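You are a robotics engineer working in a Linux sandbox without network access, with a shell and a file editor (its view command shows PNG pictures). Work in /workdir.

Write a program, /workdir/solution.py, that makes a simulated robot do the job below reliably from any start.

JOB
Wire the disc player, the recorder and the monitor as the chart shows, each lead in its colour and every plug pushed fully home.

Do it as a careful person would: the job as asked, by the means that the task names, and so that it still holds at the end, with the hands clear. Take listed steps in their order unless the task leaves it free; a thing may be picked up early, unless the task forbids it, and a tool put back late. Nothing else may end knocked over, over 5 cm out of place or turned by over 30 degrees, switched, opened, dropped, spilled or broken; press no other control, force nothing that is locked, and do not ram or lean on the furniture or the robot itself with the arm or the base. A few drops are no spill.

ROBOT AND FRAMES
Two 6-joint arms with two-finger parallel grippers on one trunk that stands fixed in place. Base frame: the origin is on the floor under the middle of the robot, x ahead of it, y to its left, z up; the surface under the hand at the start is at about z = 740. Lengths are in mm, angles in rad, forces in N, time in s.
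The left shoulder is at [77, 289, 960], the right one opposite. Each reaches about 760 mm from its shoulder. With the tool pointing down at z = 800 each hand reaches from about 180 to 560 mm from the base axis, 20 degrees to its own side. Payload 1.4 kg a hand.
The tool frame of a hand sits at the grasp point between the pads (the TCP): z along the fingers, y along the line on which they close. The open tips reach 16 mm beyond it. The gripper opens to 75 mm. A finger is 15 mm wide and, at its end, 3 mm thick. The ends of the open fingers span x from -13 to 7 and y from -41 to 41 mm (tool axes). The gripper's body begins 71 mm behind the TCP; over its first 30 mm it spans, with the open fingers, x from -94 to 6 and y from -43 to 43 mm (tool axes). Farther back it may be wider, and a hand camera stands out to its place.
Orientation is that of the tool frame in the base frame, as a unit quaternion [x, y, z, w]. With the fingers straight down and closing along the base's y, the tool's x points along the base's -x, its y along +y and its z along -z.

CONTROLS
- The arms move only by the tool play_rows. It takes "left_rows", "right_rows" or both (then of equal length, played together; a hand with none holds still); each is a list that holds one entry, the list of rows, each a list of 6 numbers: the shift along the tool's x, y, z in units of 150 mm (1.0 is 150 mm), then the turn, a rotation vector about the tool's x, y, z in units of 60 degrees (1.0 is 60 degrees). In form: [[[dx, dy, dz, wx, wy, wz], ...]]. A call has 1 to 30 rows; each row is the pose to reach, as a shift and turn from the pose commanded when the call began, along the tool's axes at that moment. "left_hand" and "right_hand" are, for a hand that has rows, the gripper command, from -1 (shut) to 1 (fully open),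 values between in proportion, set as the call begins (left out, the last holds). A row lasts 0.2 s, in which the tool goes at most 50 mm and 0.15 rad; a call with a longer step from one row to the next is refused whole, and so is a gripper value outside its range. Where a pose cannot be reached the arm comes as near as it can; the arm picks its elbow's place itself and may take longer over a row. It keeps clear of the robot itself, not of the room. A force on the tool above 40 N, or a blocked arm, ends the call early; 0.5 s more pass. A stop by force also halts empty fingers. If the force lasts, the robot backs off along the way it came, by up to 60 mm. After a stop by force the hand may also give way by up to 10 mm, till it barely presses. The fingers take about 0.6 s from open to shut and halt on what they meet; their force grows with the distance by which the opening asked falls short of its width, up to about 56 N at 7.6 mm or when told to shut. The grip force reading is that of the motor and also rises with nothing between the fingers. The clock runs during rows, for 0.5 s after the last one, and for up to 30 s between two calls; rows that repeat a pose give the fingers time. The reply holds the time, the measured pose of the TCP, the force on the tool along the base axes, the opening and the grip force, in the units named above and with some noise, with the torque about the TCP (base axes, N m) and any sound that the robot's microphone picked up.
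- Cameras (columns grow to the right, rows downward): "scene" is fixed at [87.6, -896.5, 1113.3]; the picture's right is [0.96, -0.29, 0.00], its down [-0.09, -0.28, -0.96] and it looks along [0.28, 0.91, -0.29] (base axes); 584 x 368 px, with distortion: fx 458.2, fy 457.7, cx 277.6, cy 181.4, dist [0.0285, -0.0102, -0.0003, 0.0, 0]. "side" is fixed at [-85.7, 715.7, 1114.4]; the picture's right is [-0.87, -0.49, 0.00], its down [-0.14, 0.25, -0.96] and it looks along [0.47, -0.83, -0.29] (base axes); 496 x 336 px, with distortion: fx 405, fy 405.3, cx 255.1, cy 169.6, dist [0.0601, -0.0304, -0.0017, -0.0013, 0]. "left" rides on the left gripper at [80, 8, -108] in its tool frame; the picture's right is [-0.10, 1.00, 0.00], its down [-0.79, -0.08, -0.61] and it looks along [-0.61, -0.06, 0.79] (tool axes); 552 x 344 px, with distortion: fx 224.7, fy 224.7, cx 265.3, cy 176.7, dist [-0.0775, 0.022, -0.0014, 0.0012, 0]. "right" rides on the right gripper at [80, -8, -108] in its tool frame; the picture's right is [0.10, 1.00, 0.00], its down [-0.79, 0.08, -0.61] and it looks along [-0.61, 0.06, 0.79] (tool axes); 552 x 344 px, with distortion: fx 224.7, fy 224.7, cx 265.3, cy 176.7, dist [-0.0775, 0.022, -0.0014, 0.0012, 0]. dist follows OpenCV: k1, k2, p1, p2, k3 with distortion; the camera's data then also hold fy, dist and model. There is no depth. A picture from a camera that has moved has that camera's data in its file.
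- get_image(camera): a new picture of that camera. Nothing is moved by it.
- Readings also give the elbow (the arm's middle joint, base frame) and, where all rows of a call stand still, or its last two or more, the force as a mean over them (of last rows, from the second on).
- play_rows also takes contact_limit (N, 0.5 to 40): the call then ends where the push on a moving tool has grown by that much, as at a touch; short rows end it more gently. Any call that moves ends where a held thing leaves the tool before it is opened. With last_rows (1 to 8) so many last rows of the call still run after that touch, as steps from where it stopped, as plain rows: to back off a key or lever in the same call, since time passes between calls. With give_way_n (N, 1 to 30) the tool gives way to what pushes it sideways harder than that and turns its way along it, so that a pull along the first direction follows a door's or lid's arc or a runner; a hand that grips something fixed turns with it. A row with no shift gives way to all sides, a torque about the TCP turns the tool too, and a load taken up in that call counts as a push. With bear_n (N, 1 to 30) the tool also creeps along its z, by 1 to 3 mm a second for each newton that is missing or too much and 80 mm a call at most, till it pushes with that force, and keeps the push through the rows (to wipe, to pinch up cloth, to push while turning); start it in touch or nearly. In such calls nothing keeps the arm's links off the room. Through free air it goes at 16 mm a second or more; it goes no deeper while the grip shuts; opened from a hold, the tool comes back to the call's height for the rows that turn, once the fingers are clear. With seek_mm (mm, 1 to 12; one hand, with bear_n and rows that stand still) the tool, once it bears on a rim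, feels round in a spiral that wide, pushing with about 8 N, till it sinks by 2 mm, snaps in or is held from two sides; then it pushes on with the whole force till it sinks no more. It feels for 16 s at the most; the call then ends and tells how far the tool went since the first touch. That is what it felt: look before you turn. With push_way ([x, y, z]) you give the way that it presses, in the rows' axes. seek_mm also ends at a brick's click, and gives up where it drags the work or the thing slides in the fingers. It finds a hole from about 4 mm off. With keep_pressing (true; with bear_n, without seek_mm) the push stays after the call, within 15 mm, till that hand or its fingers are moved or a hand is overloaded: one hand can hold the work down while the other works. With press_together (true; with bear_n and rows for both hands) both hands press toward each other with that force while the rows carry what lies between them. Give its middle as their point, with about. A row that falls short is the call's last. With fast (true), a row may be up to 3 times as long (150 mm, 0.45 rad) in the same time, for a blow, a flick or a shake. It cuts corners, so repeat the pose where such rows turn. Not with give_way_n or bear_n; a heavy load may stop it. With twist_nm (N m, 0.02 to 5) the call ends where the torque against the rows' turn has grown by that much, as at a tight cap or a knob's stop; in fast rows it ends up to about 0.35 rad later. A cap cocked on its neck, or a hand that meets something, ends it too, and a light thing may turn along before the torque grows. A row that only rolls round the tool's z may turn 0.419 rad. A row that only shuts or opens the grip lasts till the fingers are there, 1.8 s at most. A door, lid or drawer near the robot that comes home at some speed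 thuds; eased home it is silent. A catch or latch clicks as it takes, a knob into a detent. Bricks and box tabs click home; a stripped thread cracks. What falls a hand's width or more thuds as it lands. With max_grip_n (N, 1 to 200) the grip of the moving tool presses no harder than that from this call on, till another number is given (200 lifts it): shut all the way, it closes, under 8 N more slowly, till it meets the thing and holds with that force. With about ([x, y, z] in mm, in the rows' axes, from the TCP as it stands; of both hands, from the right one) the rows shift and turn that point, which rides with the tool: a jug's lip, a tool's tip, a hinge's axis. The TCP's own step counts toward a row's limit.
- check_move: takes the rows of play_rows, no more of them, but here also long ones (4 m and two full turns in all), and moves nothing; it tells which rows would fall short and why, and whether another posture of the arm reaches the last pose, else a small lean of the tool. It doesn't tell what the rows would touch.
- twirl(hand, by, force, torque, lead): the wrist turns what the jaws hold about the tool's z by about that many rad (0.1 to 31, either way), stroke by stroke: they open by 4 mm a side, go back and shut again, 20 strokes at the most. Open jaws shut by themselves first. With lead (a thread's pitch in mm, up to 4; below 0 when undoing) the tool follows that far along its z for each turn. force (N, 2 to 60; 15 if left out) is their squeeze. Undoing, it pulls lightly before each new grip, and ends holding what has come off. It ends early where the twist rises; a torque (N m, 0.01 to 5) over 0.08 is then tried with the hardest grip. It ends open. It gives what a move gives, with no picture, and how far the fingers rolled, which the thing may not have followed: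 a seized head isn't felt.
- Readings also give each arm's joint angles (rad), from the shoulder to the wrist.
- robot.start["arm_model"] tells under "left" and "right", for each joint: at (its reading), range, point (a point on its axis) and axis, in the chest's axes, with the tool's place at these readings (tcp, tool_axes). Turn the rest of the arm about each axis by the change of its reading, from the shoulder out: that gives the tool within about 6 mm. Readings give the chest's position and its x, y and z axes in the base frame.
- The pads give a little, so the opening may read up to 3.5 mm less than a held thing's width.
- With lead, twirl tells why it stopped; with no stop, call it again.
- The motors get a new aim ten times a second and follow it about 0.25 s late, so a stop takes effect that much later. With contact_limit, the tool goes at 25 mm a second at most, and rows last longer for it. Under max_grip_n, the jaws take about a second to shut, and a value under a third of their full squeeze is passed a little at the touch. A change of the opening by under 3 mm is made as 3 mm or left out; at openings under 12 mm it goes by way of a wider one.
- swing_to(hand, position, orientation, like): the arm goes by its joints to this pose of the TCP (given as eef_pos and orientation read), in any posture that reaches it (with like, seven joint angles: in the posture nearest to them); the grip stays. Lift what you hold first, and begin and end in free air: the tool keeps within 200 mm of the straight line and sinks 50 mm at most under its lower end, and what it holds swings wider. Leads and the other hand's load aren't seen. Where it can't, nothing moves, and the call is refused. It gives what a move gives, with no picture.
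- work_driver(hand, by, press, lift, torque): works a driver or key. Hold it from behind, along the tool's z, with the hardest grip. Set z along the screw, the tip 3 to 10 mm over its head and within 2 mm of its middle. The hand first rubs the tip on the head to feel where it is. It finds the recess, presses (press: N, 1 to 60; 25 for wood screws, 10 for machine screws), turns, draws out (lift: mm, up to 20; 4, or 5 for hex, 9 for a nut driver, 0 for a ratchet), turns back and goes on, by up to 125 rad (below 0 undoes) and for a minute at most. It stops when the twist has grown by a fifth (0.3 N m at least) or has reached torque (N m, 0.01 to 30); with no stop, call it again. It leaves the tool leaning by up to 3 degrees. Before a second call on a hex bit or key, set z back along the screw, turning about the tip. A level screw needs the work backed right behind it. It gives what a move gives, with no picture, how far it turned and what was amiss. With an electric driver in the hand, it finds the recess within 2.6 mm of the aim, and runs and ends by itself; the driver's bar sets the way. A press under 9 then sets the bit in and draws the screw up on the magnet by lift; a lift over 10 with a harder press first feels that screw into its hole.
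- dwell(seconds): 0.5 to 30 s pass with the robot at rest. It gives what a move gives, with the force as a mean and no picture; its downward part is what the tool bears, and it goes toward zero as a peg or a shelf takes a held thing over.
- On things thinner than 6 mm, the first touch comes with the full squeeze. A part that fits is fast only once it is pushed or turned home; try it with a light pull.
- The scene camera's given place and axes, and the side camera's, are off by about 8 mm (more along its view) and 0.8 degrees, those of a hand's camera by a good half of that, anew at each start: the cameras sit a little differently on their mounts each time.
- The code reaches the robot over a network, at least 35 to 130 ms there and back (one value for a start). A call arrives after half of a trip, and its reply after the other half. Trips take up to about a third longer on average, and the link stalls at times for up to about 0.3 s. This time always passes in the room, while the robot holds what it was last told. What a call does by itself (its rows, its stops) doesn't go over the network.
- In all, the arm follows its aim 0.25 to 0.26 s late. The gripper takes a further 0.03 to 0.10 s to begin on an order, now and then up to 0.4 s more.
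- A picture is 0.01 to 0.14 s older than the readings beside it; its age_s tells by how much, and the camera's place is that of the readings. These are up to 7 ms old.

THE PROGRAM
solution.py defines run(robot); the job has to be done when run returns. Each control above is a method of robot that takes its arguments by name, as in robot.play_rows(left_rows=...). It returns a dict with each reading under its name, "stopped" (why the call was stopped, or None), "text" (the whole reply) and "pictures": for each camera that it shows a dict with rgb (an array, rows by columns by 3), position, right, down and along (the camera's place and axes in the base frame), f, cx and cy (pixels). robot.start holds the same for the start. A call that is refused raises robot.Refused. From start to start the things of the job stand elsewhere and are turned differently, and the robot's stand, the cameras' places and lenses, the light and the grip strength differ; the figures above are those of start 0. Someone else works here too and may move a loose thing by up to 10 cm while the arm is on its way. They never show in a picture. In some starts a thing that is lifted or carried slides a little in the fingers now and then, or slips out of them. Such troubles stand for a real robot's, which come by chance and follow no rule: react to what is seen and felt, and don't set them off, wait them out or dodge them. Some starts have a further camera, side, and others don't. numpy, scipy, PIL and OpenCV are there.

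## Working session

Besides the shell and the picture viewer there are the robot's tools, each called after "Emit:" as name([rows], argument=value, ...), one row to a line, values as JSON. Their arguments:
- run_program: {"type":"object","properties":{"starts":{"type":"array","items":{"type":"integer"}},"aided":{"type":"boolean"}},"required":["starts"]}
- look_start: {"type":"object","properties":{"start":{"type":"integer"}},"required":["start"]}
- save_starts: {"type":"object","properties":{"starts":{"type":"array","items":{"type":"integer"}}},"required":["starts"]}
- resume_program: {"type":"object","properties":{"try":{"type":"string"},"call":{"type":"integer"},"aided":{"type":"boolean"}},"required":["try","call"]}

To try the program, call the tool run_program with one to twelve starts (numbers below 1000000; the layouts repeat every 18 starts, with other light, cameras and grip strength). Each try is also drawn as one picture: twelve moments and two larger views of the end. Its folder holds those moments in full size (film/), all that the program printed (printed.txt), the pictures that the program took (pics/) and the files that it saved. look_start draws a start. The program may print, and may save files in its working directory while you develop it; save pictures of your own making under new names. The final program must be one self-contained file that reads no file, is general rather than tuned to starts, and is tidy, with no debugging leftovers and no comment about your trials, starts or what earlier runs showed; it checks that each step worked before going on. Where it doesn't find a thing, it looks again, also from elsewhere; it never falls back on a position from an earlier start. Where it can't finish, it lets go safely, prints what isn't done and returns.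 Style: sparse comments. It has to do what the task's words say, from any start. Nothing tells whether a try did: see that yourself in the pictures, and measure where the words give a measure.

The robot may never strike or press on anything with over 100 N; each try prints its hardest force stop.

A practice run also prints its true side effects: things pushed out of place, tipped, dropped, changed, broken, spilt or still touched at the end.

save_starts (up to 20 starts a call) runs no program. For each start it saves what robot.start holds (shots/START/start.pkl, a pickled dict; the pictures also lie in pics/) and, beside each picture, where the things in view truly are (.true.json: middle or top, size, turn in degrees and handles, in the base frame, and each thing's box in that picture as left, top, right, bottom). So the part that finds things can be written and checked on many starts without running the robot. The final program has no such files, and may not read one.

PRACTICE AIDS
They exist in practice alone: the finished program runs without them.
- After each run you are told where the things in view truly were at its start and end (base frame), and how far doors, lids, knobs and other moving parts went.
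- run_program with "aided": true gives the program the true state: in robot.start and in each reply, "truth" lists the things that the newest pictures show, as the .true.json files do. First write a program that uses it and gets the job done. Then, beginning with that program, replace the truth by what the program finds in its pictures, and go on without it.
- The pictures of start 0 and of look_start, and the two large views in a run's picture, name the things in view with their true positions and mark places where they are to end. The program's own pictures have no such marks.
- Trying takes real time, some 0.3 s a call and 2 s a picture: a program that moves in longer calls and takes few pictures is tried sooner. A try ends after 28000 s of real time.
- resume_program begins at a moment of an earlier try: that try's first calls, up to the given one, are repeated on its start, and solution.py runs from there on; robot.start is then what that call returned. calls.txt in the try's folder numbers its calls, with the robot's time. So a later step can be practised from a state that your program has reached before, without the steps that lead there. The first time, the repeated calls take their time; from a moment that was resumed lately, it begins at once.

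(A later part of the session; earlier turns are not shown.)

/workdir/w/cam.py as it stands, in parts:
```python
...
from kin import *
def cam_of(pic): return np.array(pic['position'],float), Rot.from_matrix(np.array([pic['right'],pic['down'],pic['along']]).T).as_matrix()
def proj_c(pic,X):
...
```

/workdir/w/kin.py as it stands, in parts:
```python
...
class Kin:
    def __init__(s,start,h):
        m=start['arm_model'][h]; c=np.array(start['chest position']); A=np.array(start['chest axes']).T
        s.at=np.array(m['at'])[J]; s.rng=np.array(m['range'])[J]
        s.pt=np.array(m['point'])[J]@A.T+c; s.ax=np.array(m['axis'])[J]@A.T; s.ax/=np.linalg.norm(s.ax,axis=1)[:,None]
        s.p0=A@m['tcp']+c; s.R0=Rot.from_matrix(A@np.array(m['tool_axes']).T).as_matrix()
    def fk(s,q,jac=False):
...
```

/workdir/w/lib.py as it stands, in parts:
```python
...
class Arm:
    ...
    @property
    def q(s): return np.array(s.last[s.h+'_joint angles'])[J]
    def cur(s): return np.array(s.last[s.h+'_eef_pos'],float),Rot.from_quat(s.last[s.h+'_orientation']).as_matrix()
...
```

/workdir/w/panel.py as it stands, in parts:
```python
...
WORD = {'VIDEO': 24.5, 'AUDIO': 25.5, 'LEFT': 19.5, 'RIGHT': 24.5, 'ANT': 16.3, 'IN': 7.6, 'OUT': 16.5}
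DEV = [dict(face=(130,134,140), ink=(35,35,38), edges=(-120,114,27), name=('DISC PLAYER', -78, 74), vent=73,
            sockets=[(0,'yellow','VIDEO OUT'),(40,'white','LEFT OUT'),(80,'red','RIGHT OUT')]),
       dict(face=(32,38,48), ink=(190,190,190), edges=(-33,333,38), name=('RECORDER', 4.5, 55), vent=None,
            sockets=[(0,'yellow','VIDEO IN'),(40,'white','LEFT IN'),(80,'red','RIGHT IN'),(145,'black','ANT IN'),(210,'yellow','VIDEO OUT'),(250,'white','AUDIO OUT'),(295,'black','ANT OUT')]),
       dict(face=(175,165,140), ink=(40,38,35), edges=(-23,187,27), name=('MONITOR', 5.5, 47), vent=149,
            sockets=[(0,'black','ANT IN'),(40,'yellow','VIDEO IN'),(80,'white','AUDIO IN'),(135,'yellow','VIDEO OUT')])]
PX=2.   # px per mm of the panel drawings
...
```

View /workdir/w/a.png

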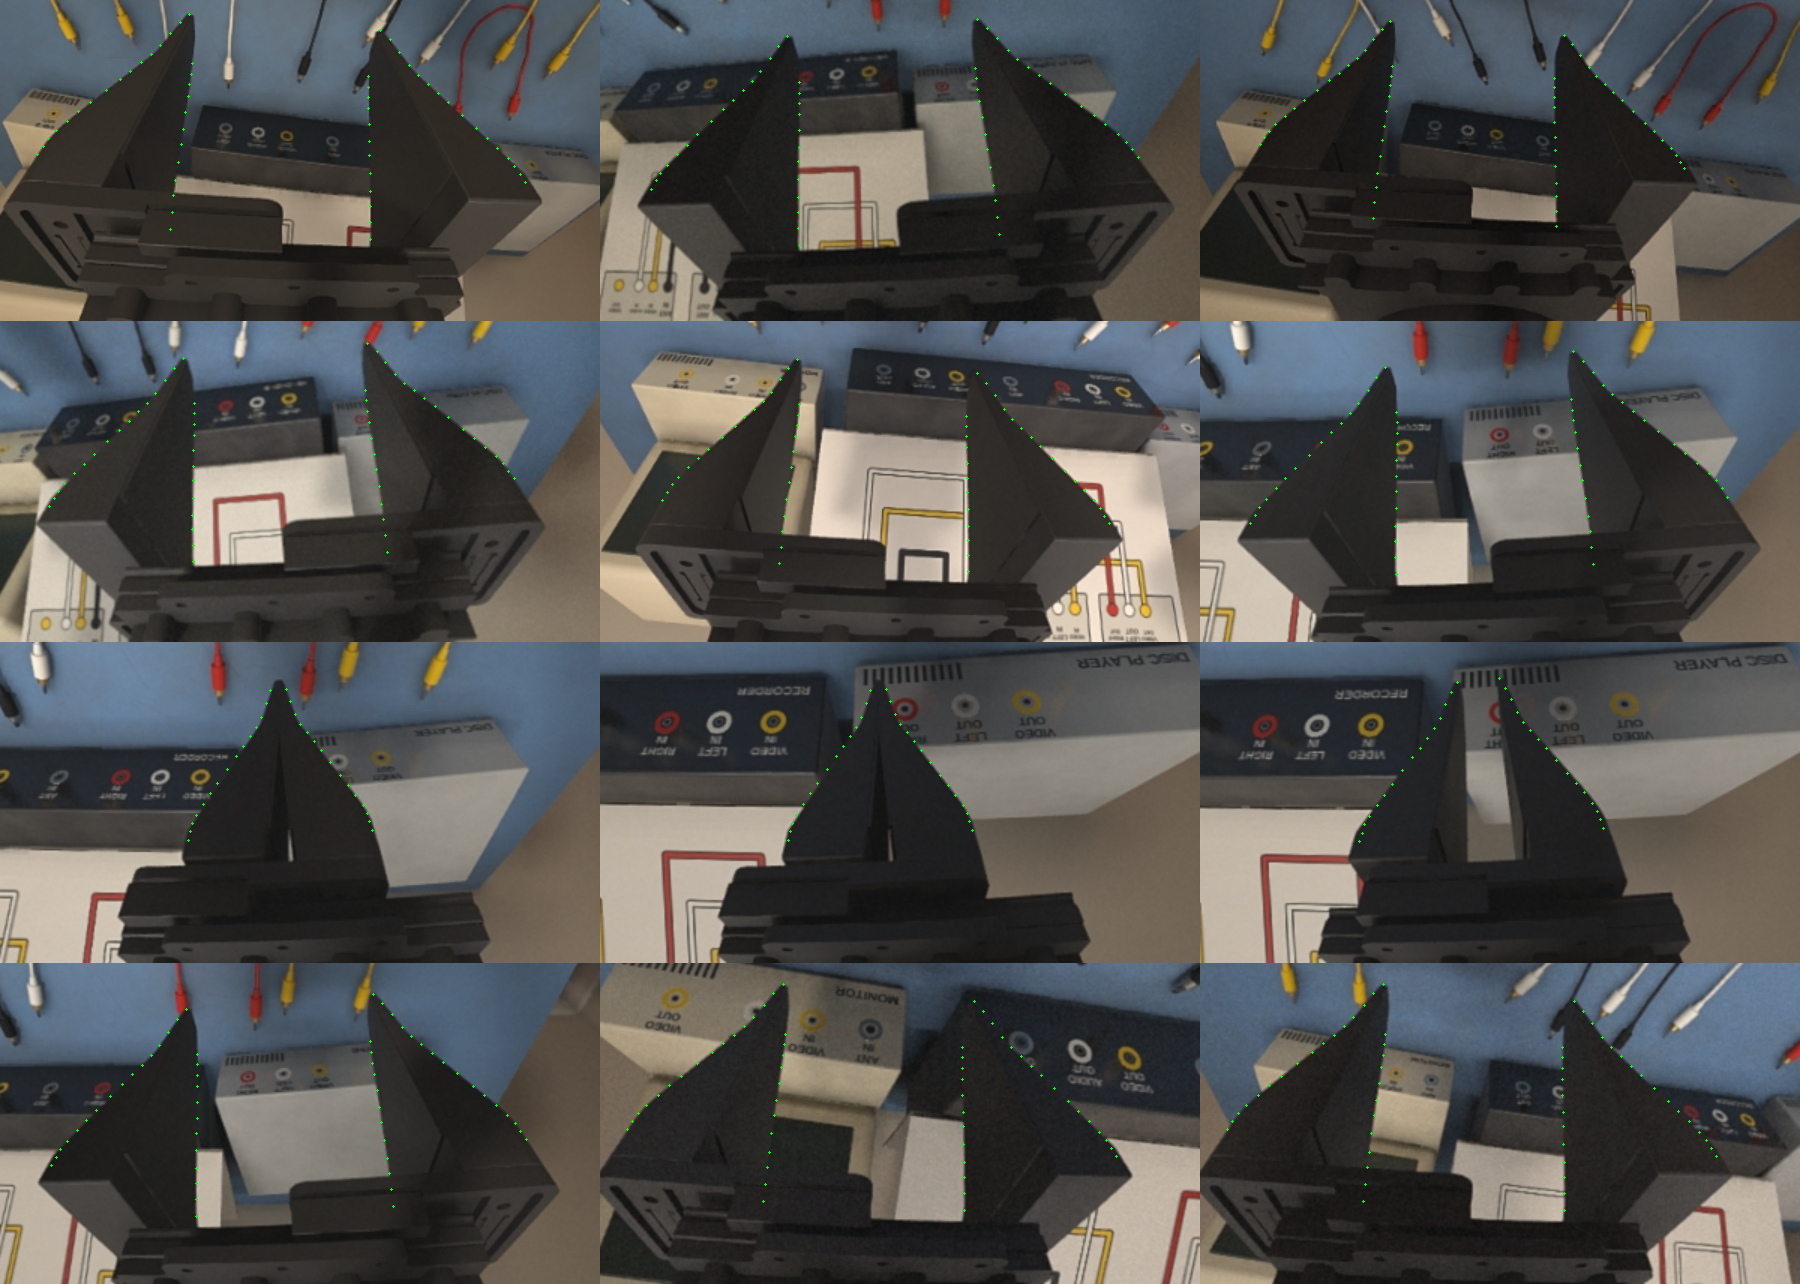

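```bash
cd /workdir; cat > w/core.py <<'E'
import itertools

import cv2
import numpy as np
from scipy.optimize import least_squares
from scipy.spatial.transform import Rotation

UP = np.array([0., 0., 1.])
JOINTS = [0, 1, 3, 4, 5, 6]


# ---------------------------------------------------------------- geometry

def turn(w):
    return cv2.Rodrigues(np.asarray(w, float))[0]


def turn_of(R):
    return Rotation.from_matrix(R).as_rotvec()


def unit(v):
    return v / np.linalg.norm(v, axis=-1, keepdims=True)


def ahead(yaw):
    return np.array([np.cos(yaw), np.sin(yaw), 0.])


def tool_axes(yaw, pitch):
    """Fingers down, swung by pitch toward the heading yaw."""
    return turn([0, 0, yaw]) @ turn([0, -pitch, 0]) @ np.diag([-1., 1., -1.])


class View:
    """A picture with its lens, the camera's pose and the mask of what the fingers leave free."""

    def __init__(self, pic):
        self.rgb = pic['rgb'].astype(np.float32)
        self.f = np.array([pic['f'], pic.get('fy', pic['f'])])
        self.c = np.array([pic['cx'], pic['cy']])
        self.dist = np.array(pic.get('dist', np.zeros(5)), float)
        self.p = np.array(pic['position'], float)
        self.R = Rotation.from_matrix(np.array([pic['right'], pic['down'], pic['along']]).T).as_matrix()
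        self.free = np.ones(self.rgb.shape[:2], np.float32)

    def pixels(self, X, pose=None):
        p, R = pose or (self.p, self.R)
        X = (X - p) @ R
        depth = np.maximum(X[..., 2], .4 * np.hypot(X[..., 0], X[..., 1]) + 1e-6)
        x, y = X[..., 0] / depth, X[..., 1] / depth
        k1, k2, p1, p2, k3 = self.dist
        r2 = x * x + y * y
        d = 1 + r2 * (k1 + r2 * (k2 + r2 * k3))
        return np.stack([x * d + 2 * p1 * x * y + p2 * (r2 + 2 * x * x),
                         y * d + 2 * p2 * x * y + p1 * (r2 + 2 * y * y)], -1) * self.f + self.c

    def sample(self, X, image=None):
        at = self.pixels(X).astype(np.float32)
        return (cv2.remap(self.rgb if image is None else image, at, None, cv2.INTER_LINEAR),
                cv2.remap(self.free, at, None, cv2.INTER_LINEAR))


# ---------------------------------------------------------------- the front panels

INK = {'yellow': (205, 165, 35), 'white': (205, 205, 205), 'red': (185, 40, 35), 'black': (115, 130, 142)}
WORD_WIDTH = {'VIDEO': 24.5, 'AUDIO': 25.5, 'LEFT': 19.5, 'RIGHT': 24.5, 'ANT': 16.3, 'IN': 7.6, 'OUT': 16.5}
SOCKET_HEIGHT = 43.
DOTS = 2.


class Panel:
    """A drawing of a front panel: u runs right and v up from its first socket, in mm."""

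    def __init__(self, name, face, ink, span, title, vent, sockets):
        self.name, self.span, self.sockets = name, span, sockets
        self.corner = np.array([span[0] - 10, 50])
        s = 8
        image = np.empty((100 * s, (span[1] - span[0] + 20) * s, 3), np.float32)
        image[:] = face

        def at(u, v):
            return int((u - self.corner[0]) * s), int((self.corner[1] - v) * s)

        def write(text, u, v, width, height):
            m = np.zeros((160, 110 * len(text)), np.uint8)
            cv2.putText(m, text, (10, 120), cv2.FONT_HERSHEY_SIMPLEX, 4, 255, 17)
            x, y, w, h = cv2.boundingRect(m)
            m = cv2.resize(m[y:y + h, x:x + w], (int(width * s), int(height * s)), interpolation=cv2.INTER_AREA)
            x, y = at(u - width / 2, v + height / 2)
            part = image[y:y + m.shape[0], x:x + m.shape[1]]
            part += m[..., None] / 255 * (ink - part)

        self.marks = []
        for label, (u, colour) in sockets.items():
            hole = 3.1 if colour == 'black' else 2.1
            for r, shade in ((9, INK[colour]), (5, face), (hole + .8, (100, 102, 105)), (hole, (25, 25, 28))):
                cv2.circle(image, at(u, 0), int(r * s), shade, -1)
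            for word, v in zip(label.split(), (22.5, 13.9)):
                write(word, u, v, WORD_WIDTH[word], 5.6)
            self.marks += [(u, 0, 11, 10.5), (u, 18, 14, 8)]
        u, v, width = title
        write(name, u, v, width, 7.4)
        self.marks += [(u + k * width / 4, v, width / 4 + 2, 6) for k in (-1, 1)]
        if vent:
            for u in vent[0] + 6 * np.arange(12) - 33:
                cv2.rectangle(image, at(u - 1.2, vent[1] + 7), at(u + 1.2, vent[1] - 7), (30, 30, 30), -1)
            self.marks += [(vent[0] + k * 27, vent[1], 13, 9) for k in (-1, 1)]
        self.image = cv2.resize(image, None, fx=DOTS / s, fy=DOTS / s, interpolation=cv2.INTER_AREA)

    def cut(self, mark, blur):
        """The drawing around a mark, and the (u, v) of its first pixel."""
        u, v, a, b = mark
        x, y = int((u - a - self.corner[0]) * DOTS), int((self.corner[1] - v - b) * DOTS)
        part = self.image[y - 6:y + int(2 * b * DOTS) + 6, x - 6:x + int(2 * a * DOTS) + 6]
        part = cv2.GaussianBlur(part, (0, 0), blur[0] * DOTS, sigmaY=blur[1] * DOTS)[6:-6, 6:-6]
        return part, self.corner + np.array([x + .5, -y - .5]) / DOTS


PANELS = [
    Panel('DISC PLAYER', (130, 134, 140), (35, 35, 38), (-120, 114), (-79.6, -28.4, 74), (73.7, -28.7),
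          {'VIDEO OUT': (0, 'yellow'), 'LEFT OUT': (40, 'white'), 'RIGHT OUT': (80, 'red')}),
    Panel('RECORDER', (32, 38, 48), (190, 190, 190), (-33, 333), (4.4, -26.6, 55), None,
          {'VIDEO IN': (0, 'yellow'), 'LEFT IN': (40, 'white'), 'RIGHT IN': (80, 'red'), 'ANT IN': (145, 'black'),
           'VIDEO OUT': (210, 'yellow'), 'AUDIO OUT': (250, 'white'), 'ANT OUT': (295, 'black')}),
    Panel('MONITOR', (175, 165, 140), (40, 38, 35), (-23, 187), (5.6, -28.3, 47), (150.4, -28.2),
          {'ANT IN': (0, 'black'), 'VIDEO IN': (41, 'yellow'), 'AUDIO IN': (80.5, 'white'),
           'VIDEO OUT': (136.5, 'yellow')}),
]


def on_panel(place, u, v):
    x, y, yaw, z = place
    u, v = np.broadcast_arrays(u, v)
    return np.stack([x + u * np.sin(yaw), y - u * np.cos(yaw), z + v], -1)


def likeness(image, free, pattern, least=.55):
    """Normalised colour correlation over the free pixels only."""
    def corr(a, b):
        return cv2.matchTemplate(np.ascontiguousarray(a), np.ascontiguousarray(b), cv2.TM_CCORR)

    one = np.ones(pattern.shape[:2], np.float32)
    n = np.maximum(corr(free, one), 1e-3)
    image, pattern = image - image.mean((0, 1)), pattern - pattern.mean((0, 1))
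    seen = image * free[..., None]
    both, a, b = corr(seen, pattern), corr((seen * image).sum(2), one), corr(free, (pattern ** 2).sum(2))
    for k in range(3):
        sa, sb = corr(seen[..., k], one), corr(free, pattern[..., k])
        both, a, b = both - sa * sb / n, a - sa * sa / n, b - sb * sb / n
    return np.where(n > least * one.size, both / np.sqrt(np.maximum(a, n) * np.maximum(b, n)), -1)


def match_marks(view, d, place, margin):
    """Rings and print of panel d, found near where place puts them: (d, u, v, pixel, score)."""
    found, m = [], int(margin * DOTS)
    for mark in PANELS[d].marks:
        u, v = mark[:2]
        px = view.pixels(on_panel(place, u + np.array([0, 1, 0]), v + np.array([0, 0, 1])))
        scale = np.linalg.norm(px[1:] - px[0], axis=1)
        if scale.min() < .3 or (px[0] < 0).any() or (px[0] > view.free.shape[::-1]).any():
            continue
        pattern, first = PANELS[d].cut(mark, .7 / scale)
        h, w = pattern.shape[:2]
        image, free = view.sample(on_panel(place, *np.meshgrid(first[0] + np.arange(-m, w + m) / DOTS,
                                                               first[1] - np.arange(-m, h + m) / DOTS)))
        if free.mean() < .2:
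            continue
        score = likeness(image, free, pattern)
        j, i = np.unravel_index(score.argmax(), score.shape)
        if not (0 < min(i, j) and max(i, j) < 2 * m) or score[j, i] < .7 or score[j - 1:j + 2, i - 1:i + 2].min() < 0:
            continue
        di, dj = ((a - c) / 2 / min(a - 2 * b + c, -1e-9) for a, b, c in (score[j, i - 1:i + 2], score[j - 1:j + 2, i]))
        pixel = view.pixels(on_panel(place, u + (i + di - m) / DOTS, v - (j + dj - m) / DOTS))
        found.append((d, u, v, pixel, score[j, i]))
    return found


def socket_candidates(view, d, z):
    """The best-looking spots for each socket of panel d anywhere in the picture: (score, u, point)."""
    U, V = np.meshgrid(np.arange(-450., 450), np.arange(90., -90, -1))
    best = {}
    for x in (465, 510, 560, 615):
        k = (x - view.p[0]) / (520 - view.p[0])
        place = (x, view.p[1], 0, view.p[2] + (z - view.p[2]) * k)
        image, free = view.sample(on_panel(place, U, V))
        for u, _ in PANELS[d].sockets.values():
            pattern = cv2.resize(PANELS[d].cut((u, 7.5, 14, 18.5), (1, 1.2))[0], None, fx=1 / DOTS, fy=1 / DOTS)
            score = cv2.matchTemplate(image, pattern, cv2.TM_CCOEFF_NORMED)
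            score *= cv2.erode(free, np.ones((15, 15)))[26:26 + score.shape[0], 14:14 + score.shape[1]]
            for _ in range(2):
                j, i = np.unravel_index(score.argmax(), score.shape)
                best.setdefault(u, []).append((score[j, i], u, on_panel(place, U[j, i] + 13.5, V[j, i] - 25.5)))
                score[max(j - 12, 0):j + 12, max(i - 12, 0):i + 12] = 0
    out = []
    for spots in best.values():
        kept = []
        for spot in sorted(spots, key=lambda s: -s[0]):
            if spot[0] > .55 and all(np.linalg.norm(view.pixels(spot[2]) - view.pixels(k[2])) > 6 for k in kept):
                kept.append(spot)
        out += kept[:2]
    return out


# ---------------------------------------------------------------- the fingers in the hand's picture

# Tool frame, y counted from the pad's face: the outer edge on the camera's side, and the pad's far edge.
FINGER_BACK = np.array([(9, 2.55, 8.8), (9, 6.7, -14.2), (9, 12.2, -27.2), (9, 18.5, -42.2), (9, 22.3, -52.2),
                        (9, 22.6, -59.2)])
FINGER_FRONT = np.array([(-9.5, 0, 7.8), (-17.7, 0, -2.2), (-29.7, .5, -17.2), (-43.4, 1.5, -32.2)])
FINGER_TIP = np.array([9, 1, 12.4])


def finger_points(points, side, width):
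    return (points + [0, width / 2, 0]) * [1, side, 1]


def fit_mount(views, mount):
    """The camera's true pose on the hand, from the outline of the fingers in (view, opening) pairs."""
    def pose(x):
        return mount[0] + x[:3], mount[1] @ turn(x[3:] / 100)

    outlines = []
    for view, width in views:
        spots = []
        for side in (-1, 1):
            for line, out in ((FINGER_BACK, side), (FINGER_FRONT, -side))[:1 + (width > 50)]:
                line = finger_points(line, side, width)
                spots += [(a + (b - a) * t, b - a, (0, out, 0)) for a, b in zip(line, line[1:])
                          for t in (.1, .3, .5, .7, .9)]
            spots += [(finger_points(FINGER_TIP, side, width), (0, 1, 0), (0, 0, 1))] * 4
        outlines.append((view, cv2.GaussianBlur(view.rgb, (0, 0), .7).max(2), *map(np.array, zip(*spots))))
    x = np.zeros(6)
    for reach in (20, 14, 9, 6, 4, 3, 2):
        edges = []
        for view, grey, X, along, out in outlines:
            p = view.pixels(X, pose(x))
            normal = unit(view.pixels(X + unit(along), pose(x)) - p)[:, ::-1] * [1, -1]
            normal *= np.sign(((view.pixels(X + out, pose(x)) - p) * normal).sum(1))[:, None]
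            s = np.arange(-reach - 1, reach + 1.01, .25)
            line = cv2.remap(grey, (p[:, None] + normal[:, None] * s[:, None]).astype(np.float32), None, cv2.INTER_LINEAR)
            rise, inside = line[:, 8:] - line[:, :-8], line[:, :-8]
            k = (rise / (inside + 5) / (1 + np.maximum(inside - 60, 0) / 10)).argmax(1)
            rise = rise * (abs(np.arange(rise.shape[1]) - k[:, None]) < 8)
            top = np.maximum(rise - .7 * rise.max(1, keepdims=True), 0) + 1e-9
            edges.append((view, X, normal, p + normal * (top @ s[4:-4] / top.sum(1))[:, None],
                          np.clip(rise.max(1) / 25, 0, 1)))

        def misfit(x):
            r = np.concatenate([((v.pixels(X, pose(x)) - e) * n).sum(1) * w for v, X, n, e, w in edges])
            c = .25 * reach
            return np.r_[np.sign(r) * c * np.sqrt(np.log1p((r / c) ** 2)) / .5, x / [4, 4, 4, .5, .5, .5]]

        fit = least_squares(misfit, x, method='lm', diff_step=None)
        x = fit.x
    weight = np.concatenate([e[4] for e in edges])
    return pose(x), np.average(abs(fit.fun[:-6]) < 1.2 * weight, weights=weight)


def finger_mask(view, mount, width):
    mask = np.zeros(view.free.shape, np.uint8)

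    def fill(points):
        cv2.fillConvexPoly(mask, cv2.convexHull(np.round(view.pixels(points, mount)).astype(np.int32)), 1)

    back = np.vstack([FINGER_TIP, FINGER_BACK, (9, 23, -72)])
    front = np.array([(0, 0, 12.4), (-9, 0, 8.8), (-27, 0, -14.2), (-39, 0, -27.2), (-52, 0, -42.2), (-65, 0, -52.2),
                      (-80, 0, -59.2), (-90, 0, -72)])
    for side in (-1, 1):
        for k in range(len(back) - 1):
            fill(finger_points(np.vstack([back[k:k + 2], back[k:k + 2] * [1, 0, 1], front[k:k + 2]]), side, width))
    fill(np.array([(x, y, z) for x in (9, -90) for y in (-50, 50) for z in (-62, -105)]))
    return 1 - cv2.dilate(mask, np.ones((3, 3))).astype(np.float32)


# ---------------------------------------------------------------- one arm

STIFFNESS = np.array([80., 80, 80, 10, 10, 10])


class Arm:
    """Kinematics and joint-level control of one arm through the rows of play_rows."""

    def __init__(self, robot, side):
        self.robot, self.side = robot, side
        start, model = robot.start, robot.start['arm_model'][side]
        chest, axes = np.array(start['chest position']), np.array(start['chest axes']).T
        self.zero, self.limits = np.array(model['at'])[JOINTS], np.array(model['range'])[JOINTS]
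        self.points = np.array(model['point'])[JOINTS] @ axes.T + chest
        self.axes = unit(np.array(model['axis'])[JOINTS] @ axes.T)
        self.home = axes @ model['tcp'] + chest, Rotation.from_matrix(axes @ np.array(model['tool_axes']).T).as_matrix()
        self.q, self.play = self.zero.copy(), np.zeros(6)
        self.order = self.q.copy()
        self.lag = np.array([-np.ones(6), np.ones(6)])
        self.way = np.zeros(6)
        self.mounts, self.mount = [], None
        self.read(start)

    def chain(self, q):
        """The tool's pose, and each joint's point and axis."""
        R, t, points, axes = np.eye(3), np.zeros(3), [], []
        for point, axis, angle in zip(self.points, self.axes, q - self.zero):
            points.append(R @ point + t)
            axes.append(R @ axis)
            R = R @ turn(axis * angle)
            t = points[-1] - R @ point
        return R @ self.home[0] + t, R @ self.home[1], np.array(points), np.array(axes)

    def jacobian(self, q, point=np.zeros(3)):
        p, R, points, axes = self.chain(q)
        return np.vstack([np.cross(axes, p + R @ point - points).T, axes.T])

    def solve(self, p, R, q, model=None):
        for _ in range(30):
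            p1, R1 = (model or self.chain)(q)[:2]
            J = self.jacobian(q) * np.repeat([1, 200], 3)[:, None]
            step = np.linalg.solve(J.T @ J + np.eye(6), J.T @ np.r_[p - p1, 200 * turn_of(R @ R1.T)])
            q = q + step * min(1, .4 / (abs(step).max() + 1e-12))
            if abs(step).max() < 1e-4:
                break
        return q

    def weight(self, q):
        """The rough torque of gravity on each joint, N m."""
        p, R, points, axes = self.chain(q)
        masses = np.array([0, 1.4, 1., .45, .4, .75])
        centres = np.array([points[0], points[1:3].mean(0), points[2:4].mean(0), points[4], points[5],
                            p + R @ [-35, 0, -90]])
        return np.array([axes[j] @ np.cross(masses[j:] @ (centres[j:] - points[j]), -9.81e-3 * UP) for j in range(6)])

    def slack(self, q):
        """How far an order must lead each joint to overcome its friction."""
        return np.array([.007, .002, .002, .013, .013, .012]) + np.array([0, .0019, .0026, .004, 0, 0]) * abs(self.weight(q))

    def read(self, reply):
        self.reply = reply
        self.width = reply[self.side + '_width']
        self.note(np.array(reply[self.side + '_joint angles'])[JOINTS])

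    def note(self, q):
        self.play = np.clip(self.play + (q - self.q) / .0035, -1, 1)
        self.q = q

    def send(self, orders, opening=None, **options):
        """Play joint orders as rows; steps that are too long are split."""
        path = [self.order]
        for q in orders:
            (p0, R0), (p1, R1) = self.chain(path[-1])[:2], self.chain(q)[:2]
            n = int(max(np.linalg.norm(p1 - p0) / 44, np.linalg.norm(turn_of(R0.T @ R1)) / .13)) + 1
            path += list(np.linspace(path[-1], q, n + 1)[1:])
        if opening is not None:
            options[self.side + '_hand'] = float(np.clip(opening / 37.55 - 1, -1, 1))
        for k in range(1, len(path), 30):
            p0, R0 = self.chain(self.order)[:2]
            rows = [np.r_[(p - p0) @ R0 / 150, turn_of(R0.T @ R) * 3 / np.pi].tolist()
                    for p, R, _, _ in map(self.chain, path[k:k + 30])]
            self.read(self.robot.play_rows(**{self.side + '_rows': [rows]}, **options))
            self.order = path[k:k + 30][-1]
            if self.reply['stopped']:
                self.order, self.way = self.q.copy(), np.zeros(6)
                return False
        return True

    def follow(self, path, opening=None, rest=1, load=None, **options):
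        """Go through joint positions, leading each joint by its friction and by the load it is to bear."""
        lead, way = self.order - self.q, self.way.copy()
        orders, last = [], self.q
        for k, q in enumerate(path):
            moves = abs(q - last) > 4e-4
            turned = moves & (np.sign(q - last) != way)
            way[moves] = np.sign(q - last)[moves]
            fresh = np.where(way > 0, self.lag[1], self.lag[0]) * self.slack(q)
            lead = np.where(turned | (abs(q - self.q) > .06), fresh, lead)
            orders.append(q + lead + (0 if load is None else load[k]))
            last = q
        before, self.way = self.q, way
        return self.send(orders + orders[-1:] * rest, opening, **options)


# ---------------------------------------------------------------- where things truly are

class World:
    """A Kalman filter over the panels' places and the errors of both arms, fed by the hand cameras."""

    # offsets, play, sag, base tilt, mount, and what remains of the camera's pose
    ARM_SPREAD = np.r_[.025, .02, .025, .05, .05, .05, [.003] * 6, .001, .001, .002, .01, .01, .003, .012, .012,
                       [2.5] * 3, [.007] * 3, [.7] * 3, [.004] * 3]

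    def __init__(self):
        self.x = np.r_[520, 280, 0, 520, 150, 0, 520, -230, 0, 740 + SOCKET_HEIGHT, np.zeros(64)]
        self.P = np.diag(np.r_[[60, 300, .2] * 3, 1.5, self.ARM_SPREAD, self.ARM_SPREAD] ** 2)
        self.known = [False] * 3
        self.seen_at = {}

    @property
    def table(self):
        return self.x[9] - SOCKET_HEIGHT

    def place(self, d, x=None):
        x = self.x if x is None else x
        return (*x[3 * d:3 * d + 3], x[9])

    def socket(self, d, label):
        return on_panel(self.place(d), PANELS[d].sockets[label][0], 0.), ahead(self.place(d)[2])

    @staticmethod
    def part(arm):
        return slice(10, 42) if arm.side == 'left' else slice(42, 74)

    def camera(self, arm, q, x=None, slopes=False):
        e = (self.x if x is None else x)[self.part(arm)]
        weight = arm.weight(q)
        p, R, points, axes = arm.chain(q + e[:6] + e[6:12] * arm.play + e[12:18] * weight)
        tilt, rest, base = turn([*e[18:20], 0]), turn(e[29:32]), arm.points[0]
        tcp = base + tilt @ (p - base) + e[26:29]
        R = rest @ tilt @ R
        p, Rc = tcp + R @ (arm.mount[0] + e[20:23]), R @ arm.mount[1] @ turn(e[23:26])
        if not slopes:
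            return p, Rc

        def about(axes, point):
            return np.vstack([np.cross(axes, p - point).T, axes.T])

        joints, zero = about(axes, points), np.zeros((3, 3))
        return (p, Rc), np.hstack([joints, joints * arm.play, joints * weight, about(np.eye(3)[:2], base),
                                   np.vstack([R, zero]), np.vstack([zero, Rc]), np.vstack([np.eye(3), zero]),
                                   about(np.eye(3), tcp)])

    def tool(self, arm, q=None):
        p, R = self.camera(arm, arm.q if q is None else q)
        R = R @ arm.mount[1].T
        return p - R @ arm.mount[0], R

    def age(self, arm, doubt=1.):
        """Forget the remainder of the last picture as the arm moves on."""
        moved = abs(arm.q - self.seen_at.get(arm.side, arm.q + 1)).max()
        self.seen_at[arm.side] = arm.q
        keep = .85 * np.exp(-moved / .15)
        k = np.arange(74)[self.part(arm)][26:]
        self.x[k] *= keep
        self.P[k] *= keep
        self.P[:, k] *= keep
        self.P[k, k] += (1 - keep ** 2) * (doubt * self.ARM_SPREAD[26:]) ** 2
        self.P[range(9), range(9)] += np.tile([.1, .1, .0004], 3) ** 2

    def update(self, arm, view, marks, guess=None, noise=.3):
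        """The state and covariance that the marks lead to, and which marks agree with it."""
        x = self.x.copy() if guess is None else guess
        d, u, v, seen, score = map(np.array, zip(*marks))
        rows = np.arange(len(d))
        for soft in (30, 10, 4, 2, 1.2, 1):
            pose, slopes = self.camera(arm, arm.q, x, True)
            yaw = x[3 * d + 2]
            X = on_panel((x[3 * d], x[3 * d + 1], yaw, x[9]), u, v)
            px = view.pixels(X, pose)
            G = np.stack([view.pixels(X + e * .01, pose) - px for e in np.eye(3)], -1) * 100
            H = np.zeros((len(d), 2, 74))
            H[rows, :, 3 * d], H[rows, :, 3 * d + 1], H[:, :, 9] = G[..., 0], G[..., 1], G[..., 2]
            H[rows, :, 3 * d + 2] = G[..., 0] * (u * np.cos(yaw))[:, None] + G[..., 1] * (u * np.sin(yaw))[:, None]
            H[:, :, self.part(arm)] = np.concatenate([-G, np.cross(G, (X - pose[0])[:, None])], -1) @ slopes
            miss = np.linalg.norm(seen - px, axis=1)
            spread = noise * np.where(v == 0, 1, 1.4) * (1 + 5 * np.maximum(.9 - score, 0))
            H = H.reshape(-1, 74)
            S = H @ self.P @ H.T + np.diag(np.repeat(spread ** 2 * (1 + (miss / soft) ** 2) ** 2, 2))
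            gain = np.linalg.solve(S, H @ self.P).T
            x = self.x + gain @ ((seen - px).ravel() + H @ (x - self.x))
        P = self.P - gain @ H @ self.P
        return x, (P + P.T) / 2, miss < 1.3

    def track(self, arm, view, panels, x=None, margins=(6,)):
        """Match the panels' marks and fit the state to them, without adopting it."""
        x, P, marks = self.x if x is None else x, self.P, []
        for margin in margins:
            view.p, view.R = self.camera(arm, arm.q, x)
            marks = [m for d in panels for m in match_marks(view, d, self.place(d, x), margin)]
            if len(marks) < 2:
                return self.x, self.P, []
            x, P, good = self.update(arm, view, marks, x.copy())
            marks = list(itertools.compress(marks, good))
        return x, P, marks

    def search(self, arm, view, d):
        """Look for panel d anywhere in the picture."""
        view.p, view.R = self.camera(arm, arm.q)
        pairs = []
        for a, b in itertools.combinations(socket_candidates(view, d, self.x[9]), 2):
            gap = (a[2] - view.p) / (a[2] - view.p)[0] - (b[2] - view.p) / (b[2] - view.p)[0]
            if a[1] != b[1] and abs(gap[2]) < .35 * abs(gap[1]) and 400 < view.p[0] + (b[1] - a[1]) / gap[1] < 700:
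                pairs.append((a[0] + b[0], (b[1] - a[1]) / gap[1],
                              [(d, s[1], 0, view.pixels(s[2]), 1) for s in (a, b)], a))
        best = None
        for _, depth, marks, a in sorted(pairs, key=lambda p: -p[0])[:6]:
            x = self.x.copy()
            spot = view.p + (a[2] - view.p) / (a[2] - view.p)[0] * depth
            x[3 * d:3 * d + 3] = spot[0], spot[1] + a[1], 0
            eye = view.p, view.R
            x = self.update(arm, view, marks, x, 1.)[0]
            x, P, marks = self.track(arm, view, [d], x, (10, 6, 3))
            view.p, view.R = eye
            worth = sum(m[4] > .8 for m in marks)
            if worth >= 6 and (best is None or worth > best[0]):
                best = worth, x, P
        if best:
            _, self.x, self.P = best
            self.known[d] = True

    def observe(self, arm, view, doubt=1., search=False):
        """Take in a hand picture; afterwards the view has its true pose. Gives the marks that were seen."""
        self.age(arm, doubt)
        panels = [d for d in range(3) if self.known[d]]
        k = np.arange(74)[self.part(arm)][:6]
        if search and self.P[k, k].max() > .03 ** 2:
            for d in (1, 0, 2):
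                self.search(arm, view, d)
        else:
            x, P, marks = self.track(arm, view, panels, margins=(12, 4) if search or doubt > 1 else (5,))
            if len(marks) >= 2:
                self.x, self.P = x, P
            for d in range(3):
                if search and not self.known[d]:
                    self.search(arm, view, d)
            view.marks = marks
        view.p, view.R = self.camera(arm, arm.q)
E
cat > w/dev.py <<'E'
import sys,time,pickle
sys.path.insert(0,'/workdir/w')
from core import *
np.set_printoptions(precision=2,suppress=True,linewidth=200)
rad=np.radians
class Cell:
    def __init__(s,robot):
        s.robot=robot;s.arms={h:Arm(robot,h) for h in('left','right')};s.world=World();s.log=[]
        for a in s.arms.values():
            v=View(robot.start['pictures'][a.side]);p,R=a.home
            a.mounts.append(np.r_[(v.p-p)@R,turn_of(R.T@v.R)]);a.mount=s.nominal(a);a.views=[(v,a.width)]
            a.mount,ok=fit_mount(a.views,a.mount);print(a.side,'mount',a.mount[0],ok)
    def nominal(s,a):
        m=np.median(a.mounts,0);return m[:3],turn(m[3:])
    def look(s,a,tag='',**kw):
        r=s.robot.get_image(camera=a.side);pic=r['pictures'][a.side];s.truth=r.get('truth')
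        v=View(pic);p,R=a.chain(a.q)[:2]
        a.mounts.append(np.r_[(v.p-p)@R,turn_of(R.T@v.R)]);m=s.nominal(a);R=v.R@m[1].T
        a.note(a.solve(v.p-R@m[0],R,a.q))
        v.free=finger_mask(v,a.mount,a.width);v.marks=[]
        t=time.time();b=s.world.camera(a,a.q);s.world.observe(a,v,**kw)
        print('look',a.side,tag,len(v.marks),s.world.known,'jump',v.p+140*v.R[:,2]-b[0]-140*b[1][:,2],np.degrees(turn_of(v.R@b[1].T)),'%.2fs'%(time.time()-t))
        s.log.append(dict(side=a.side,tag=tag,pic=pic,q=a.q,order=a.order,play=a.play,width=a.width,pose=(v.p,v.R),mount=a.mount,x=s.world.x.copy(),truth=s.truth,tool=s.world.tool(a)))
        return v
    def path(s,a,p,R,step=30.):
        p0,R0=s.world.tool(a);w=turn_of(R0.T@R);p=np.array(p,float)
        n=int(max(np.linalg.norm(p-p0)/step,np.linalg.norm(w)/.1*30/step))+1;q=a.q;out=[]
        for t in np.arange(1,n+1)/n:
            q=a.solve(p0+(p-p0)*t,R0@turn(w*t),q,lambda q:s.world.tool(a,q));out.append(q)
        return out
    def move(s,a,p,R,opening=None,step=30.,**kw):
        P=s.path(a,p,R,step);ok=a.follow(P,opening,**kw);p1,R1=s.world.tool(a)
        print('move',a.side,np.array(p,float),'err',p1-p,np.degrees(turn_of(R1@R.T)),'dq',(a.q-P[-1])*1000,'lead',(a.order-a.q)/a.slack(a.q),a.reply['stopped'] or '')
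        return ok
E
cat > solution.py <<'E'
import sys
sys.path.insert(0,'/workdir/w')
from dev import *
def run(robot):
    c=Cell(robot);L,R=c.arms['left'],c.arms['right']
    c.move(R,[290,-380,950],tool_axes(0,0))
    for a,s in((L,1),(R,-1)):
        for p,yaw,pitch,o in[([320,40,870],0,25,75),([330,230,860],10,25,0),([330,300,830],-15,30,75),([350,150,820],20,30,0),([350,-60,830],-10,30,75),([330,60,960],0,-15,13),([330,300,960],0,-15,37),([300,380,950],0,0,75)]:
            c.move(a,np.array(p)*[1,s,1],tool_axes(rad(yaw*s),rad(pitch)),o,rest=2)
            v=c.look(a,search=True)
            print(c.world.x[:10]*([1,1,57.3]*3+[1]))
    print(c.world.x[10:].reshape(2,-1)*100)
    pickle.dump(c.log,open('log.pkl','wb'))
E
```

```text
(no output)
```

Emit:
run_program(starts=[0], aided=true)

```text
start 0: the program ran to its end; ended at 57 s after 33 calls; force stops 0; side effects: none; picture: runs/005_start0/film.png
truly, at the start (base frame, mm): yellow lead middle [302.0, 311.0, 743.0]; yellow plug middle [411.0, 338.0, 746.0], turned -97.0 degrees; yellow plug middle [401.0, 259.0, 746.0], turned -97.0 degrees; white lead middle [298.0, -35.0, 744.0]; white plug middle [397.0, -16.0, 746.0], turned -108.0 degrees; white plug middle [394.0, -103.0, 746.0], turned -107.0 degrees; red lead middle [313.0, 193.0, 743.0]; red plug middle [421.0, 224.0, 746.0], turned -95.0 degrees; red plug middle [414.0, 144.0, 746.0], turned -95.0 degrees; black lead middle [336.0, -97.0, 743.0]; black plug middle [440.0, -71.0, 746.0], turned -98.0 degrees; black plug middle [429.0, -151.0, 746.0], turned -98.0 degrees; yellow lead middle [332.0, -415.0, 743.0]; yellow plug middle [437.0, -374.0, 746.0], turned -90.0 degrees; yellow plug middle [437.0, -454.0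, 746.0], turned -90.0 degrees; white lead middle [283.0, -183.0, 743.0]
truly, at the end (base frame, mm): yellow lead middle [302.0, 311.0, 743.0]; yellow plug middle [411.0, 338.0, 746.0], turned -97.0 degrees; yellow plug middle [401.0, 259.0, 746.0], turned -97.0 degrees; white lead middle [298.0, -35.0, 744.0]; white plug middle [397.0, -16.0, 746.0], turned -108.0 degrees; white plug middle [394.0, -103.0, 746.0], turned -107.0 degrees; red lead middle [313.0, 193.0, 743.0]; red plug middle [421.0, 224.0, 746.0], turned -95.0 degrees; red plug middle [414.0, 144.0, 746.0], turned -95.0 degrees; black lead middle [336.0, -97.0, 743.0]; black plug middle [440.0, -71.0, 746.0], turned -98.0 degrees; black plug middle [429.0, -151.0, 746.0], turned -98.0 degrees; yellow lead middle [332.0, -415.0, 743.0]; yellow plug middle [437.0, -374.0, 746.0], turned -90.0 degrees; yellow plug middle [437.0, -454.0, 746.0], turned -90.0 degrees; white lead middle [283.0, -183.0, 743.0]
0.  830.] err [-0.47  1.09  0.57] [ 0.15 -0.19 -0.24] dq [ 3.49 -6.59  4.63 -2.55  1.4   8.21] lead [-1.5   1.66  0.68 -0.85 -1.11 -1.68] 
look right  28 [True, True, True] jump [-0.07  0.97 -0.3 ] [-0.13 -0.14 -0.14] 0.25s
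[ 479.07  288.75    5.3   501.65  115.66   -0.39  510.85 -285.17   -2.94  783.71]
move right [ 350. -150.  820.] err [-1.39 -1.57 -2.39] [-0.38  0.14  0.32] dq [ 0.45  2.09  8.83 -8.47 -0.29 -8.98] lead [ 0.94  0.86 -1.64  1.54  1.02  1.75] 
look right  23 [True, True, True] jump [-0.78 -1.04 -0.27] [ 0.22 -0.    0.06] 0.18s
[ 479.1   289.07    5.34  501.77  115.97   -0.36  511.18 -284.77   -2.94  783.62]
move right [350.  60. 830.] err [-2.07 -1.5  -0.09] [-0.33  0.17  0.49] dq [ 1.79 -5.04  7.6   1.29  0.16 -5.98] lead [ 0.74  1.23 -1.47  0.92 -1.01 -0.5 ] 
look right  21 [True, True, True] jump [ 2.2   0.64 -0.39] [-0.36 -0.14 -0.22] 0.18s
[ 479.09  289.72    5.5   502.28  116.69   -0.2   512.85 -284.03   -2.79  783.68]
move right [330. -60. 960.] err [  8.37  16.57 -21.12] [ 0.62 -7.36  1.24] dq [  43.26  -47.09  118.09 -186.59   59.22   36.79] lead [-7.18  3.16 -8.74 14.87 -5.56 -4.07] 
look right  29 [True, True, True] jump [ 3.98  0.35 -1.14] [ 0.83 -0.71  0.03] 0.24s
[ 479.18  289.35    5.49  502.21  116.38   -0.19  513.04 -284.47   -2.78  783.99]
move right [ 330. -300.  960.] err [  6.7   12.44 -21.93] [ 0.18 -5.46  1.18] dq [  38.9   -50.3   122.6  -170.02   -4.96   17.18] lead [-6.56  3.98 -9.39 12.97  1.38 -2.43] 
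look right  23 [True, True, True] jump [ 0.1   0.95 -2.14] [0.42 0.67 0.28] 0.20s
[ 479.33  290.66    5.64  502.81  117.68   -0.04  514.6  -282.87   -2.53  783.95]
move right [ 300. -380.  950.] err [ 10.27  13.84 -24.22] [ 0.41 -5.84  1.15] dq [  37.92  -50.27  139.55 -186.84  -33.15   17.86] lead [-6.42  2.88 -7.86 12.54  1.55 -2.49] 
look right  24 [True, True, True] jump [-1.35  0.42 -1.02] [-0.14  0.3   0.18] 0.21s
[ 479.3   289.95    5.59  502.63  116.91   -0.09  513.99 -283.57   -2.54  783.91]
[[   0.07    1.35    0.67   -3.6     0.5     8.38   -0.26   -0.03   -0.09   -0.05   -0.11   -0.05    0.      0.03    0.13    0.67    0.45   -0.      0.07   -2.25  -40.37  -26.29   82.37   -0.46
     0.34    0.05  -35.9    -6.97  -19.86   -0.19    0.22   -0.15]
 [   2.62    0.46    1.3    -5.31    5.81   -2.89   -0.05   -0.09   -0.06   -0.04   -0.06   -0.02    0.      0.04    0.2     0.32   -0.13    0.      0.79   -1.71 -207.54   -3.1    64.92   -0.36
    -0.49   -0.41  -41.76   44.    -61.87    0.11    0.54    0.27]]
```

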